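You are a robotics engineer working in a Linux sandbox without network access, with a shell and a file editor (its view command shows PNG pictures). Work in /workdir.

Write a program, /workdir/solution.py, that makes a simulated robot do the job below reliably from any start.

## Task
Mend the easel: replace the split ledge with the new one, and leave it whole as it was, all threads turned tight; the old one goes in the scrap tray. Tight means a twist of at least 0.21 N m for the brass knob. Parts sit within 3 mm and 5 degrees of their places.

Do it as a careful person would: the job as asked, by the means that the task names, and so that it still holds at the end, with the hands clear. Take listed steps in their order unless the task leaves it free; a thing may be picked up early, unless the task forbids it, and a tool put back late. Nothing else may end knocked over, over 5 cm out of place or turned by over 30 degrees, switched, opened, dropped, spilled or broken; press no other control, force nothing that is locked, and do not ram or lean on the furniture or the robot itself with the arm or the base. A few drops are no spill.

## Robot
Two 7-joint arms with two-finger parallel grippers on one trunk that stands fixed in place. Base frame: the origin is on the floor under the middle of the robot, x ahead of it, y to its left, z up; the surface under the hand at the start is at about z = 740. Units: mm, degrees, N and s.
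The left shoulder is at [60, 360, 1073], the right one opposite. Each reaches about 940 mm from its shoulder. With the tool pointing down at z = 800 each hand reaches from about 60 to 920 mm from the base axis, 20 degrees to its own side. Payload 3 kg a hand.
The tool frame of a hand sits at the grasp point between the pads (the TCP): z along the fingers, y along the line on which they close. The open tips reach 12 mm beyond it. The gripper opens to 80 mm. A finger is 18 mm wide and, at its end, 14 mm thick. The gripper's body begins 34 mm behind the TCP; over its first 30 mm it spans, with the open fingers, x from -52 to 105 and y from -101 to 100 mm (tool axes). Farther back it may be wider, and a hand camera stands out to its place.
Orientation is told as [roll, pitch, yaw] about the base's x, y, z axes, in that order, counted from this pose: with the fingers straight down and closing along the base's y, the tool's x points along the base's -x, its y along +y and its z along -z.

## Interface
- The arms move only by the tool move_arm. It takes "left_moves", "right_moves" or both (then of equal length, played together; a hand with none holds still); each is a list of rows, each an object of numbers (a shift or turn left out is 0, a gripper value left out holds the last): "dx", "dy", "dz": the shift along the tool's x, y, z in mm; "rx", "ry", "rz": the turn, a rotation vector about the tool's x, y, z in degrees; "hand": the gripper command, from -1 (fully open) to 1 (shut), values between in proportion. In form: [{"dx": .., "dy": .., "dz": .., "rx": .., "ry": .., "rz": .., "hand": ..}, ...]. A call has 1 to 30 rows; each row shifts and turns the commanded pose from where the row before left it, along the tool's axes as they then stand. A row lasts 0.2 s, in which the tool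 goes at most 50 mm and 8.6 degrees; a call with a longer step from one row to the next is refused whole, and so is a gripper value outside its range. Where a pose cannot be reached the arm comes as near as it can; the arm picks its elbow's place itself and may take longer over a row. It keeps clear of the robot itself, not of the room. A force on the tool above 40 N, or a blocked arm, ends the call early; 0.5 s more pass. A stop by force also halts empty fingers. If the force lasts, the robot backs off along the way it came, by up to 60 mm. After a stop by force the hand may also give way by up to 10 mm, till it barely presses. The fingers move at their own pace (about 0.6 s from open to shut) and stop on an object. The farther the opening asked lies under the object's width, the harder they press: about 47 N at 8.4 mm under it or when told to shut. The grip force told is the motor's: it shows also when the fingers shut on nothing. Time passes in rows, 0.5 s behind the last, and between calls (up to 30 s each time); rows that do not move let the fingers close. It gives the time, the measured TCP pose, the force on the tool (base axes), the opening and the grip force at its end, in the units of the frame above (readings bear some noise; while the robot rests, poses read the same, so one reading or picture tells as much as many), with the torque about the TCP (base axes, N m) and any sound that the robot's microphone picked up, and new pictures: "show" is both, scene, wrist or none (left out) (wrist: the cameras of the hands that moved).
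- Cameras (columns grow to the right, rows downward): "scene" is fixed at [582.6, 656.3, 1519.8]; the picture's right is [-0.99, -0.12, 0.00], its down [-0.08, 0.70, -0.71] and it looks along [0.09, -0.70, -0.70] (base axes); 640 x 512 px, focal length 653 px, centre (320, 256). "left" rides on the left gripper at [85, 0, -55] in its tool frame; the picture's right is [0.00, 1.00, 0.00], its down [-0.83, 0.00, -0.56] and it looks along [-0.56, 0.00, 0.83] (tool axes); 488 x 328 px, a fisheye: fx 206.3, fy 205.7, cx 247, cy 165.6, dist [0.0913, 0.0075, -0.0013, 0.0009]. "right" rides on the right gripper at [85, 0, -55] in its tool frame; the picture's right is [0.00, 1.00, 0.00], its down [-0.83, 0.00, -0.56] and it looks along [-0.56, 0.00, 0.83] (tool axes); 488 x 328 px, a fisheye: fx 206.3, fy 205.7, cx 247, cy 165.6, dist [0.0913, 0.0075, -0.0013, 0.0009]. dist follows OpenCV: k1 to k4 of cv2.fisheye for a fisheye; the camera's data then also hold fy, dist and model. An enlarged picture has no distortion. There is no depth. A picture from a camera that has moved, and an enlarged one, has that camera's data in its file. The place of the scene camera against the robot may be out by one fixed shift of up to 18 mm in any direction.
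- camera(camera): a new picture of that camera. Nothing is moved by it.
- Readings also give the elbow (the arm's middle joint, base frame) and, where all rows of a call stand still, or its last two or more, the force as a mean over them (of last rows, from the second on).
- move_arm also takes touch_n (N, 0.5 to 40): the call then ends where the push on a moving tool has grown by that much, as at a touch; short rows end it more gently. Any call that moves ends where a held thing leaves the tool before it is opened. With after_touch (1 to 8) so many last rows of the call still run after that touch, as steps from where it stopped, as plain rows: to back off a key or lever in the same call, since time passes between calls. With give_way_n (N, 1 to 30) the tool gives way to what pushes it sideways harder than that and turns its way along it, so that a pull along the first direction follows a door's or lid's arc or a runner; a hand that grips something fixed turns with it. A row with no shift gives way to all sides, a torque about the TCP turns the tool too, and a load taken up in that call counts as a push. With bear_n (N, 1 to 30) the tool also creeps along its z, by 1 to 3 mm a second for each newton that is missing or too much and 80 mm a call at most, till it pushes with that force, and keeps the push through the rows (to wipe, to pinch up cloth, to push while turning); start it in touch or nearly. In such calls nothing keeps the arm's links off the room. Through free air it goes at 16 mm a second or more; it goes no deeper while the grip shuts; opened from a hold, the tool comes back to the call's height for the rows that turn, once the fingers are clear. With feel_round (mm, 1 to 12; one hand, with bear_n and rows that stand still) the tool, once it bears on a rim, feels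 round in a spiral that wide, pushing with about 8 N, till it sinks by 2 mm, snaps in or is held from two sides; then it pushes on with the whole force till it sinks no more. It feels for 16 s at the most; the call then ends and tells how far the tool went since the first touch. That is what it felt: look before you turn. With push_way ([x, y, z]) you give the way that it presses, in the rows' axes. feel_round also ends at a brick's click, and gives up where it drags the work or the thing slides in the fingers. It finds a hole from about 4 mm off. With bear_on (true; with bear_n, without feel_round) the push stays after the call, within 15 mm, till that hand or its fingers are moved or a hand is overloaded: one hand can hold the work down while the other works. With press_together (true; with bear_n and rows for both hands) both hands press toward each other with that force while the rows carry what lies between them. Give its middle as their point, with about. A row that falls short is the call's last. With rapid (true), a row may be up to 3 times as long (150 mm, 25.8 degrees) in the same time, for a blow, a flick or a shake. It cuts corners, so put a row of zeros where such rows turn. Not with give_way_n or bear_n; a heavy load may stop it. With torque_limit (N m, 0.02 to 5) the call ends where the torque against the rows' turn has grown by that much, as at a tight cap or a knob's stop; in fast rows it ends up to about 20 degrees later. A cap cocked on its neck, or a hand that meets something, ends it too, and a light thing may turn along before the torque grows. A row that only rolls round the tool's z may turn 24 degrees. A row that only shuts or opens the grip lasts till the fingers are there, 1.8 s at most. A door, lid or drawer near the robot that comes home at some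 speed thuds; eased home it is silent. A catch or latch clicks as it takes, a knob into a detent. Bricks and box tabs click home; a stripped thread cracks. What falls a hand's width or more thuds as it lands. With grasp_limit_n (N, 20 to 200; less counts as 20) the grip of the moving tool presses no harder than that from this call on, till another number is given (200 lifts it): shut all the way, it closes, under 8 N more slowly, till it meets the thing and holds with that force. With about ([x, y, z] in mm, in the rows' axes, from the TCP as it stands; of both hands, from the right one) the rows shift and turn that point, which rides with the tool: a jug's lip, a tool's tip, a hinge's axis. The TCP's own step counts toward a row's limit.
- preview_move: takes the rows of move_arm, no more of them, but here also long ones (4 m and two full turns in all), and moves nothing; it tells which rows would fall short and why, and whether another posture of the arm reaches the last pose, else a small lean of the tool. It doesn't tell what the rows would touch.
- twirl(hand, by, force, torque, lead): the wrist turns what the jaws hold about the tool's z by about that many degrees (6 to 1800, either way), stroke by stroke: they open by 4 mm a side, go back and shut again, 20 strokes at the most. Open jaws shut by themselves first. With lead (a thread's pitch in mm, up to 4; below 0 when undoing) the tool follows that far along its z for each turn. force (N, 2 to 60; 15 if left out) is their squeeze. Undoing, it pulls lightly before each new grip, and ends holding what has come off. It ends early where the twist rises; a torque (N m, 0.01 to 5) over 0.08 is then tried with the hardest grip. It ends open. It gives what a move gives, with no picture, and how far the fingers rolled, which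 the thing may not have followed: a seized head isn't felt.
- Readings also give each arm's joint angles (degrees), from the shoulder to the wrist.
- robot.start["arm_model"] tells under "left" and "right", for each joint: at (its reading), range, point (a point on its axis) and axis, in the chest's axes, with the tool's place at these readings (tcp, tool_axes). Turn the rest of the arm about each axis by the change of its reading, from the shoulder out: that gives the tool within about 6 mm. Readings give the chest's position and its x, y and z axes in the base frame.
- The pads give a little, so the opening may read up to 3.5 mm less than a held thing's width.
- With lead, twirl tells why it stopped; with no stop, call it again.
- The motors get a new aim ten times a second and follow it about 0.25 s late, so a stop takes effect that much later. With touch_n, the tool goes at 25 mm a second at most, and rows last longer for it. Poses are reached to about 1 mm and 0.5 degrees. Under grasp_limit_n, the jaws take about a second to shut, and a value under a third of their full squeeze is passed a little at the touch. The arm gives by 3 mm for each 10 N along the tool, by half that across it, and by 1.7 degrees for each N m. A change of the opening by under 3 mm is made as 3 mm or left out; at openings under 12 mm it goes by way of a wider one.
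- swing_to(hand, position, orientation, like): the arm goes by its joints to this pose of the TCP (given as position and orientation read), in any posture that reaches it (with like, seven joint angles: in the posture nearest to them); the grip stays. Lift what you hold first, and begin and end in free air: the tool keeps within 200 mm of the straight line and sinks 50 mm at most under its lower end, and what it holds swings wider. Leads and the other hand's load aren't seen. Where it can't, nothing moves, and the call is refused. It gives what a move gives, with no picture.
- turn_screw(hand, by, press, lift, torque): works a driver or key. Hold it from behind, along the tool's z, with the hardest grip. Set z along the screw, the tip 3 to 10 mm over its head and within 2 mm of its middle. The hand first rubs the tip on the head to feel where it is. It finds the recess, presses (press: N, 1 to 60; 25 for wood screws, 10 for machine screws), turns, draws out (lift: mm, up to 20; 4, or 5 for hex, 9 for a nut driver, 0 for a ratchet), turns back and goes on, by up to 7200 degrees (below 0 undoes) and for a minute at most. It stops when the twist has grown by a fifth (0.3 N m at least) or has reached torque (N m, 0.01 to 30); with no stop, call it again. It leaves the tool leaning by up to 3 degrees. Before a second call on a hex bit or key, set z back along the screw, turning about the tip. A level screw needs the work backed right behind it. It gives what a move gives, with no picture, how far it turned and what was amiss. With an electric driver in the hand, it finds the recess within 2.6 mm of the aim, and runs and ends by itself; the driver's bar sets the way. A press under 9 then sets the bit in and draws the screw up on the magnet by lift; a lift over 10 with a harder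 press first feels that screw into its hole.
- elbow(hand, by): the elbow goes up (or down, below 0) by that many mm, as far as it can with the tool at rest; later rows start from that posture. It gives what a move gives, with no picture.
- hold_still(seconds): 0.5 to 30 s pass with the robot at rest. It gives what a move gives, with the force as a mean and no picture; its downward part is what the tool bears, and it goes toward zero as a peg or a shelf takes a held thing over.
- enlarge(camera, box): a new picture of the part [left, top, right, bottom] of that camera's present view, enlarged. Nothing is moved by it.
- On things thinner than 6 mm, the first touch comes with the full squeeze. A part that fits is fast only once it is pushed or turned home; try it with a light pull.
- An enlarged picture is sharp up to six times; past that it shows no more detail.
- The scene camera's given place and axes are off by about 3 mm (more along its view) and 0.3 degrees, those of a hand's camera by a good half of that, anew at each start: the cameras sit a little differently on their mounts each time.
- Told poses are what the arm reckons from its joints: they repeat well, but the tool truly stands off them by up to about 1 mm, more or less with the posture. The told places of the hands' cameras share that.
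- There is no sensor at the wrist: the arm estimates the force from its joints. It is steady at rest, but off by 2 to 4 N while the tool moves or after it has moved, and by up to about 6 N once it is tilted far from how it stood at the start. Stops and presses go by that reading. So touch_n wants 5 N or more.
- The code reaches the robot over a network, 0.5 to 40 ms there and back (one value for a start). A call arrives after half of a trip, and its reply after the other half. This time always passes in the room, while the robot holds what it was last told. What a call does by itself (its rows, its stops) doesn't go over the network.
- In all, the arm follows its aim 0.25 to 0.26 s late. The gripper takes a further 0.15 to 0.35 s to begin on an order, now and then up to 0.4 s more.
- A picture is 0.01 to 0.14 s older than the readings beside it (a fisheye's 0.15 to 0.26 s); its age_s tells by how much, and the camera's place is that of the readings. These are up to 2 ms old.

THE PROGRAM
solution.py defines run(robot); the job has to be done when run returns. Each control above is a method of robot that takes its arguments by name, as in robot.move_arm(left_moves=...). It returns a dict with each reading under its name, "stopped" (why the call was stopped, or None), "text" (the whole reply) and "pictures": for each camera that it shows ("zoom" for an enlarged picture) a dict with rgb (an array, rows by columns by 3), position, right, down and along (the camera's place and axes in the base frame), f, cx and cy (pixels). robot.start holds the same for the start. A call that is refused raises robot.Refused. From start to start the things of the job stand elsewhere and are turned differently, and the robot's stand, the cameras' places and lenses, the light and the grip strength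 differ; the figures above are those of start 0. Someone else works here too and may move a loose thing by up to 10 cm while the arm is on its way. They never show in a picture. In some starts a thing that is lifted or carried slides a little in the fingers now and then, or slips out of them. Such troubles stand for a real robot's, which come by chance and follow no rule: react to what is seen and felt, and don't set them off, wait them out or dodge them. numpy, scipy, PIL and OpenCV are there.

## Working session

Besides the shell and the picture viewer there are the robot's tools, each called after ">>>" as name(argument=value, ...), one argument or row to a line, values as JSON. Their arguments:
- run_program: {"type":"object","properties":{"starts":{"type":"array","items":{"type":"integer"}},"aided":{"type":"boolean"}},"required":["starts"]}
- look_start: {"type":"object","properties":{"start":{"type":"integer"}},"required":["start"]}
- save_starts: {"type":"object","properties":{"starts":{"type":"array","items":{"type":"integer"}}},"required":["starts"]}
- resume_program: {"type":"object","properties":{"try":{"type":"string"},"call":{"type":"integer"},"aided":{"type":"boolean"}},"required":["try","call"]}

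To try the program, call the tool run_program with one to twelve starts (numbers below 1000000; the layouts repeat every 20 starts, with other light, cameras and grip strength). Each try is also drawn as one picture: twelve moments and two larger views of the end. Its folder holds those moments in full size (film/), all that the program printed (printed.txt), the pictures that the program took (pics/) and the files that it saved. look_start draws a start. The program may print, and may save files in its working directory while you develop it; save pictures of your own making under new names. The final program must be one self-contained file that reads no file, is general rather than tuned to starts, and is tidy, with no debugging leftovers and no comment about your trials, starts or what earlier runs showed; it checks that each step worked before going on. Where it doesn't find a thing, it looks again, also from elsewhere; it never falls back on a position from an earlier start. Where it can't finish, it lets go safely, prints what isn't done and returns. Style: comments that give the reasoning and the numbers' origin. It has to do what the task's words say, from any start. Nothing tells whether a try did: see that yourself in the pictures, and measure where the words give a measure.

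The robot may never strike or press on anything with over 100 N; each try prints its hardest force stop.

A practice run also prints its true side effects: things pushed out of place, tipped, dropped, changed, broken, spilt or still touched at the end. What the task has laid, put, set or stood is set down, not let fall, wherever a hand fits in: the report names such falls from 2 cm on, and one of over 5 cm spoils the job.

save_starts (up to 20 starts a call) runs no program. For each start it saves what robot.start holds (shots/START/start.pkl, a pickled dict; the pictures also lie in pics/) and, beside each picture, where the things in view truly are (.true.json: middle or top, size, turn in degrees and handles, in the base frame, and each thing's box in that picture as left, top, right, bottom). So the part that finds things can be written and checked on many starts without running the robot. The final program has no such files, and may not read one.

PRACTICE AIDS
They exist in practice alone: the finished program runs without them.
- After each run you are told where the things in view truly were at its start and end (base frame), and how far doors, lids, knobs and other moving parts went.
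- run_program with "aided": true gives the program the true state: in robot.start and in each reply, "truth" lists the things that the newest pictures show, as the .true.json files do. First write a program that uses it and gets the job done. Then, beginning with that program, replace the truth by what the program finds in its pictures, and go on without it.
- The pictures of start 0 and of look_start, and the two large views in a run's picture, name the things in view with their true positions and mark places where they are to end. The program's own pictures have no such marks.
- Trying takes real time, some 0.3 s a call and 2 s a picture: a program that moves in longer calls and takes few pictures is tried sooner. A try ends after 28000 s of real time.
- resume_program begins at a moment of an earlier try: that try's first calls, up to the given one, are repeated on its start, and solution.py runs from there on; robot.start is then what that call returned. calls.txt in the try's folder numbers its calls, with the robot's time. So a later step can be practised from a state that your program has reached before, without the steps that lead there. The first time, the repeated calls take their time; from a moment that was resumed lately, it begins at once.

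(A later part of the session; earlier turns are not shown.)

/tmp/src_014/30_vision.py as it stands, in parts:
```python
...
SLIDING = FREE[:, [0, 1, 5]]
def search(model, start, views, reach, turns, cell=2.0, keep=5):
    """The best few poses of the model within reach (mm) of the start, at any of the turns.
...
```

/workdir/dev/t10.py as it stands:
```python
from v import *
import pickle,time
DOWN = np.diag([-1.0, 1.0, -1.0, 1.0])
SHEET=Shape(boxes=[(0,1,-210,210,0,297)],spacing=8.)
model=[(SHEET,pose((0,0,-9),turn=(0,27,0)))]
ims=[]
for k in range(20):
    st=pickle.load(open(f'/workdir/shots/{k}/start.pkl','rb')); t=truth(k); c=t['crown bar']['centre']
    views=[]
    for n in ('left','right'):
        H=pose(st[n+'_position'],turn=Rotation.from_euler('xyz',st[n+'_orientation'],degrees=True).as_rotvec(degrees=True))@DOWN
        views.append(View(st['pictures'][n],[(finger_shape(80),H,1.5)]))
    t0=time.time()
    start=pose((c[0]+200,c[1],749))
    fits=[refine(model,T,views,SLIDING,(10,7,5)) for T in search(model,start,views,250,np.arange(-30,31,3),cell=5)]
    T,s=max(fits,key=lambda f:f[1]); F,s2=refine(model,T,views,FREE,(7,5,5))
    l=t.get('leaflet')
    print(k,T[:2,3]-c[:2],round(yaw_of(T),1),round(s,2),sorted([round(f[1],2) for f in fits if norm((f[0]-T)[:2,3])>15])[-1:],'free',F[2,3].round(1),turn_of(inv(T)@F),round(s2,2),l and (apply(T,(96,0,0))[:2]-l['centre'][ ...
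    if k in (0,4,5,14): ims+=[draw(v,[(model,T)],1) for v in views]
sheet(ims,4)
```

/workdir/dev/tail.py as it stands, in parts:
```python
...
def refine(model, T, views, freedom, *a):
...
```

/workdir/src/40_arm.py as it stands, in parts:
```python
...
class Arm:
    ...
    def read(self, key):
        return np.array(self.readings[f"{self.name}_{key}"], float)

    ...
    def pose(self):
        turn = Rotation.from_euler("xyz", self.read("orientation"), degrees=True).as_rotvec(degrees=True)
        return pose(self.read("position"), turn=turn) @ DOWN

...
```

```bash
cd /workdir/dev; sed -i 's/pose((0,0,-9),turn=(0,27,0))/pose((0,0,-1),turn=(0,30,0))/; s/if k in (0,4,5,14)/if k in (1,2,4,14)/' t10.py; python3 t10.py
```

```text
0 [234.93   7.22] -11.1 0.76 [0.38] free 753.1 [ 1.68 -0.9   1.71] 0.85 None 0.6
1 [105.81 212.38] -0.4 0.26 [0.26] free 757.7 [0.17 1.77 0.31] 0.29 None 0.6
2 [199.44 -67.45] 8.0 0.58 [0.4] free 747.1 [-0.54  0.1   0.59] 0.59 (array([-1.5 ,  1.98]), 9.0) 0.7
3 [199.93 -35.95] -7.4 0.51 [0.34] free 734.2 [-1.53 -0.49 -1.56] 0.8 None 0.7
4 [ -26.54 -140.46] -4.7 0.16 [0.15] free 755.1 [-1.45  0.06 -0.38] 0.18 None 0.6
5 [220.63 -56.79] -11.3 0.62 [0.45] free 755.1 [-0.35  1.41 -0.14] 0.88 None 0.8
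6 [227.26 -45.69] 2.9 0.71 [0.45] free 749.9 [-0.86  0.96 -0.76] 0.79 None 0.7
7 [210.7   46.24] -4.4 0.66 [0.32] free 753.0 [ 0.11  1.07 -0.18] 0.83 None 0.7
8 [174.4   64.41] 0.3 0.73 [0.29] free 756.5 [0.24 2.76 0.14] 0.78 None 0.8
9 [235.39 -42.86] -13.8 0.91 [0.46] free 751.2 [0.73 0.69 0.71] 0.94 None 0.7
10 [209.51 -31.81] -6.6 0.61 [0.37] free 760.7 [-0.1   5.36 -0.35] 0.65 None 0.6
11 [ -22.06 -156.18] 1.8 0.26 [0.25] free 748.5 [-0.05 -0.34 -0.04] 0.27 None 0.6
12 [238.25  21.31] -0.5 0.74 [0.34] free 748.4 [-0.3   0.37 -0.25] 0.73 None 0.7
13 [203.25 -77.51] -7.2 0.58 [0.24] free 732.2 [-2.5  -0.09 -4.49] 0.66 None 0.6
14 [222.64 -72.78] -5.4 0.61 [0.33] free 752.8 [ 0.75  0.73 -0.28] 0.63 (array([ 0.22, -0.77]), -7.0) 0.6
15 [240.73  32.94] 0.6 0.63 [0.36] free 755.3 [-0.47  1.65 -0.03] 0.7 None 0.7
16 [201.53 122.73] -9.8 0.76 [0.34] free 754.5 [0.32 0.95 0.11] 0.83 (array([-2.86, -0.55]), -10.0) 0.8
17 [110.1  -63.38] 0.0 0.31 [0.3] free 749.6 [-0.33 -1.41 -0.23] 0.3 None 0.8
18 [ 113.1  -218.33] 0.0 0.35 [0.35] free 747.4 [0.67 3.16 0.42] 0.37 None 0.6
19 [205.43 -68.21] -11.9 0.58 [0.31] free 749.1 [ 0.03  0.8  -0.18] 0.62 (array([ 1.37, -1.  ]), -13.0) 0.8
(656, 1952, 3)
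```

View /workdir/dev/m.png

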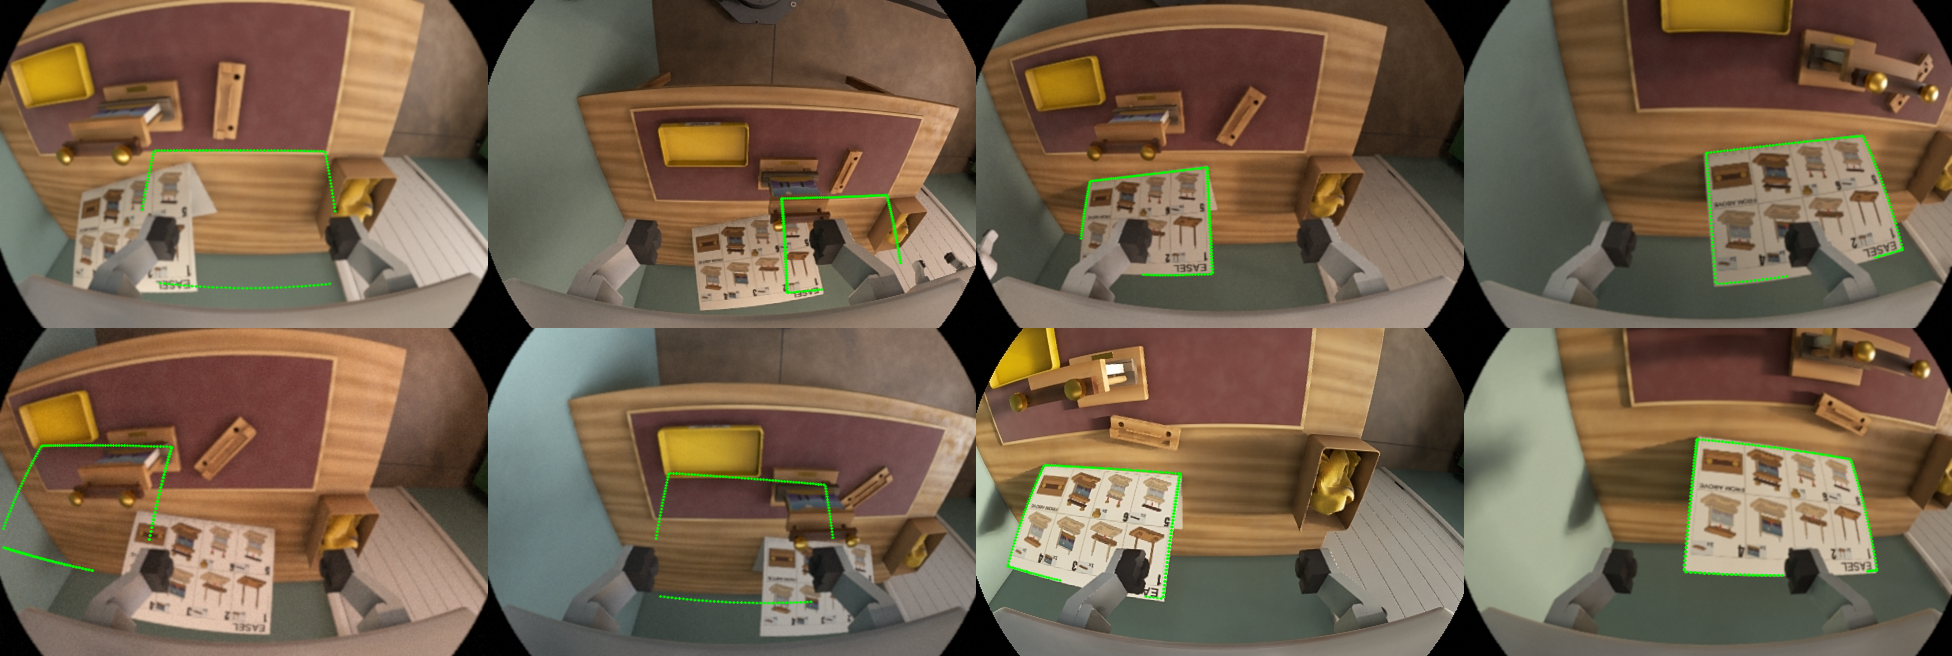

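```bash
cd /workdir/dev; python3 - <<'EOF'
s=open('t10.py').read()
s=s.replace("""    start=pose((c[0]+200,c[1],749))
    fits=[refine(model,T,views,SLIDING,(10,7,5)) for T in search(model,start,views,250,np.arange(-30,31,3),cell=5)]""",
"""    fits=[refine(model,T,views,SLIDING,(20,14,10,7,5,5)) for y in range(-200,201,100) for T in search(model,pose((c[0]+230,c[1]+y,749)),views,70,np.arange(-30,31,2),cell=5,keep=2)]""")
s=s.replace("if k in (1,2,4,14)","if k in (1,4,11,17)")
open('t10.py','w').write(s)
EOF
python3 t10.py
```

```text
0 [235.13   7.11] -11.1 0.75 [0.38] free 753.1 [ 1.69 -0.93  1.73] 0.85 None 2.3
1 [ 196.13 -109.91] 16.7 0.58 [0.32] free 751.3 [0.18 0.52 0.16] 0.59 None 2.4
2 [199.43 -67.11] 7.9 0.57 [0.33] free 747.0 [-0.55  0.08  0.72] 0.59 (array([-1.49,  2.11]), 9.0) 3.0
3 [199.97 -35.7 ] -7.4 0.5 [0.35] free 734.3 [-1.52 -0.48 -1.54] 0.8 None 2.6
4 [216.56 122.88] -8.4 0.84 [0.35] free 748.0 [ 0.56 -0.42  0.12] 0.82 None 2.9
5 [220.62 -56.79] -11.4 0.63 [0.38] free 755.0 [-0.35  1.41 -0.13] 0.88 None 3.4
6 [227.31 -45.76] 3.0 0.71 [0.42] free 749.9 [-0.86  0.96 -0.78] 0.79 None 3.3
7 [210.69  46.25] -4.4 0.66 [0.29] free 753.0 [ 0.11  1.08 -0.17] 0.82 None 2.6
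8 [174.39  64.41] 0.4 0.73 [0.32] free 756.4 [0.25 2.68 0.14] 0.78 None 2.0
9 [235.35 -42.81] -13.8 0.91 [0.43] free 751.2 [0.72 0.69 0.73] 0.94 None 2.2
10 [209.33 -31.69] -6.8 0.58 [0.33] free 760.7 [-0.11  5.36 -0.24] 0.65 None 2.2
11 [180.94 -57.42] 10.7 0.6 [0.33] free 746.6 [-1.09  3.56 -1.14] 0.64 None 1.7
12 [238.22  21.4 ] -0.5 0.75 [0.33] free 748.4 [-0.3   0.37 -0.23] 0.73 None 2.2
13 [203.19 -77.52] -7.2 0.58 [0.31] free 732.2 [-2.5  -0.07 -4.52] 0.66 None 1.9
14 [222.57 -72.79] -5.4 0.61 [0.29] free 752.8 [ 0.75  0.72 -0.27] 0.63 (array([ 0.15, -0.79]), -7.0) 1.9
15 [240.72  32.95] 0.6 0.63 [0.3] free 755.3 [-0.46  1.66 -0.02] 0.7 None 2.1
16 [201.48 122.72] -9.8 0.76 [0.29] free 754.6 [0.32 0.96 0.11] 0.83 (array([-2.91, -0.55]), -10.0) 1.9
17 [197.6  -55.54] 14.5 0.75 [0.37] free 753.5 [-0.25  1.74 -0.09] 0.74 None 2.4
18 [239.98  47.22] -5.4 0.8 [0.28] free 751.8 [ 1.44 -0.11  0.86] 0.86 None 2.2
19 [205.59 -68.3 ] -11.9 0.58 [0.29] free 749.1 [ 0.04  0.81 -0.18] 0.62 (array([ 1.53, -1.07]), -13.0) 2.5
(656, 1952, 3)
```

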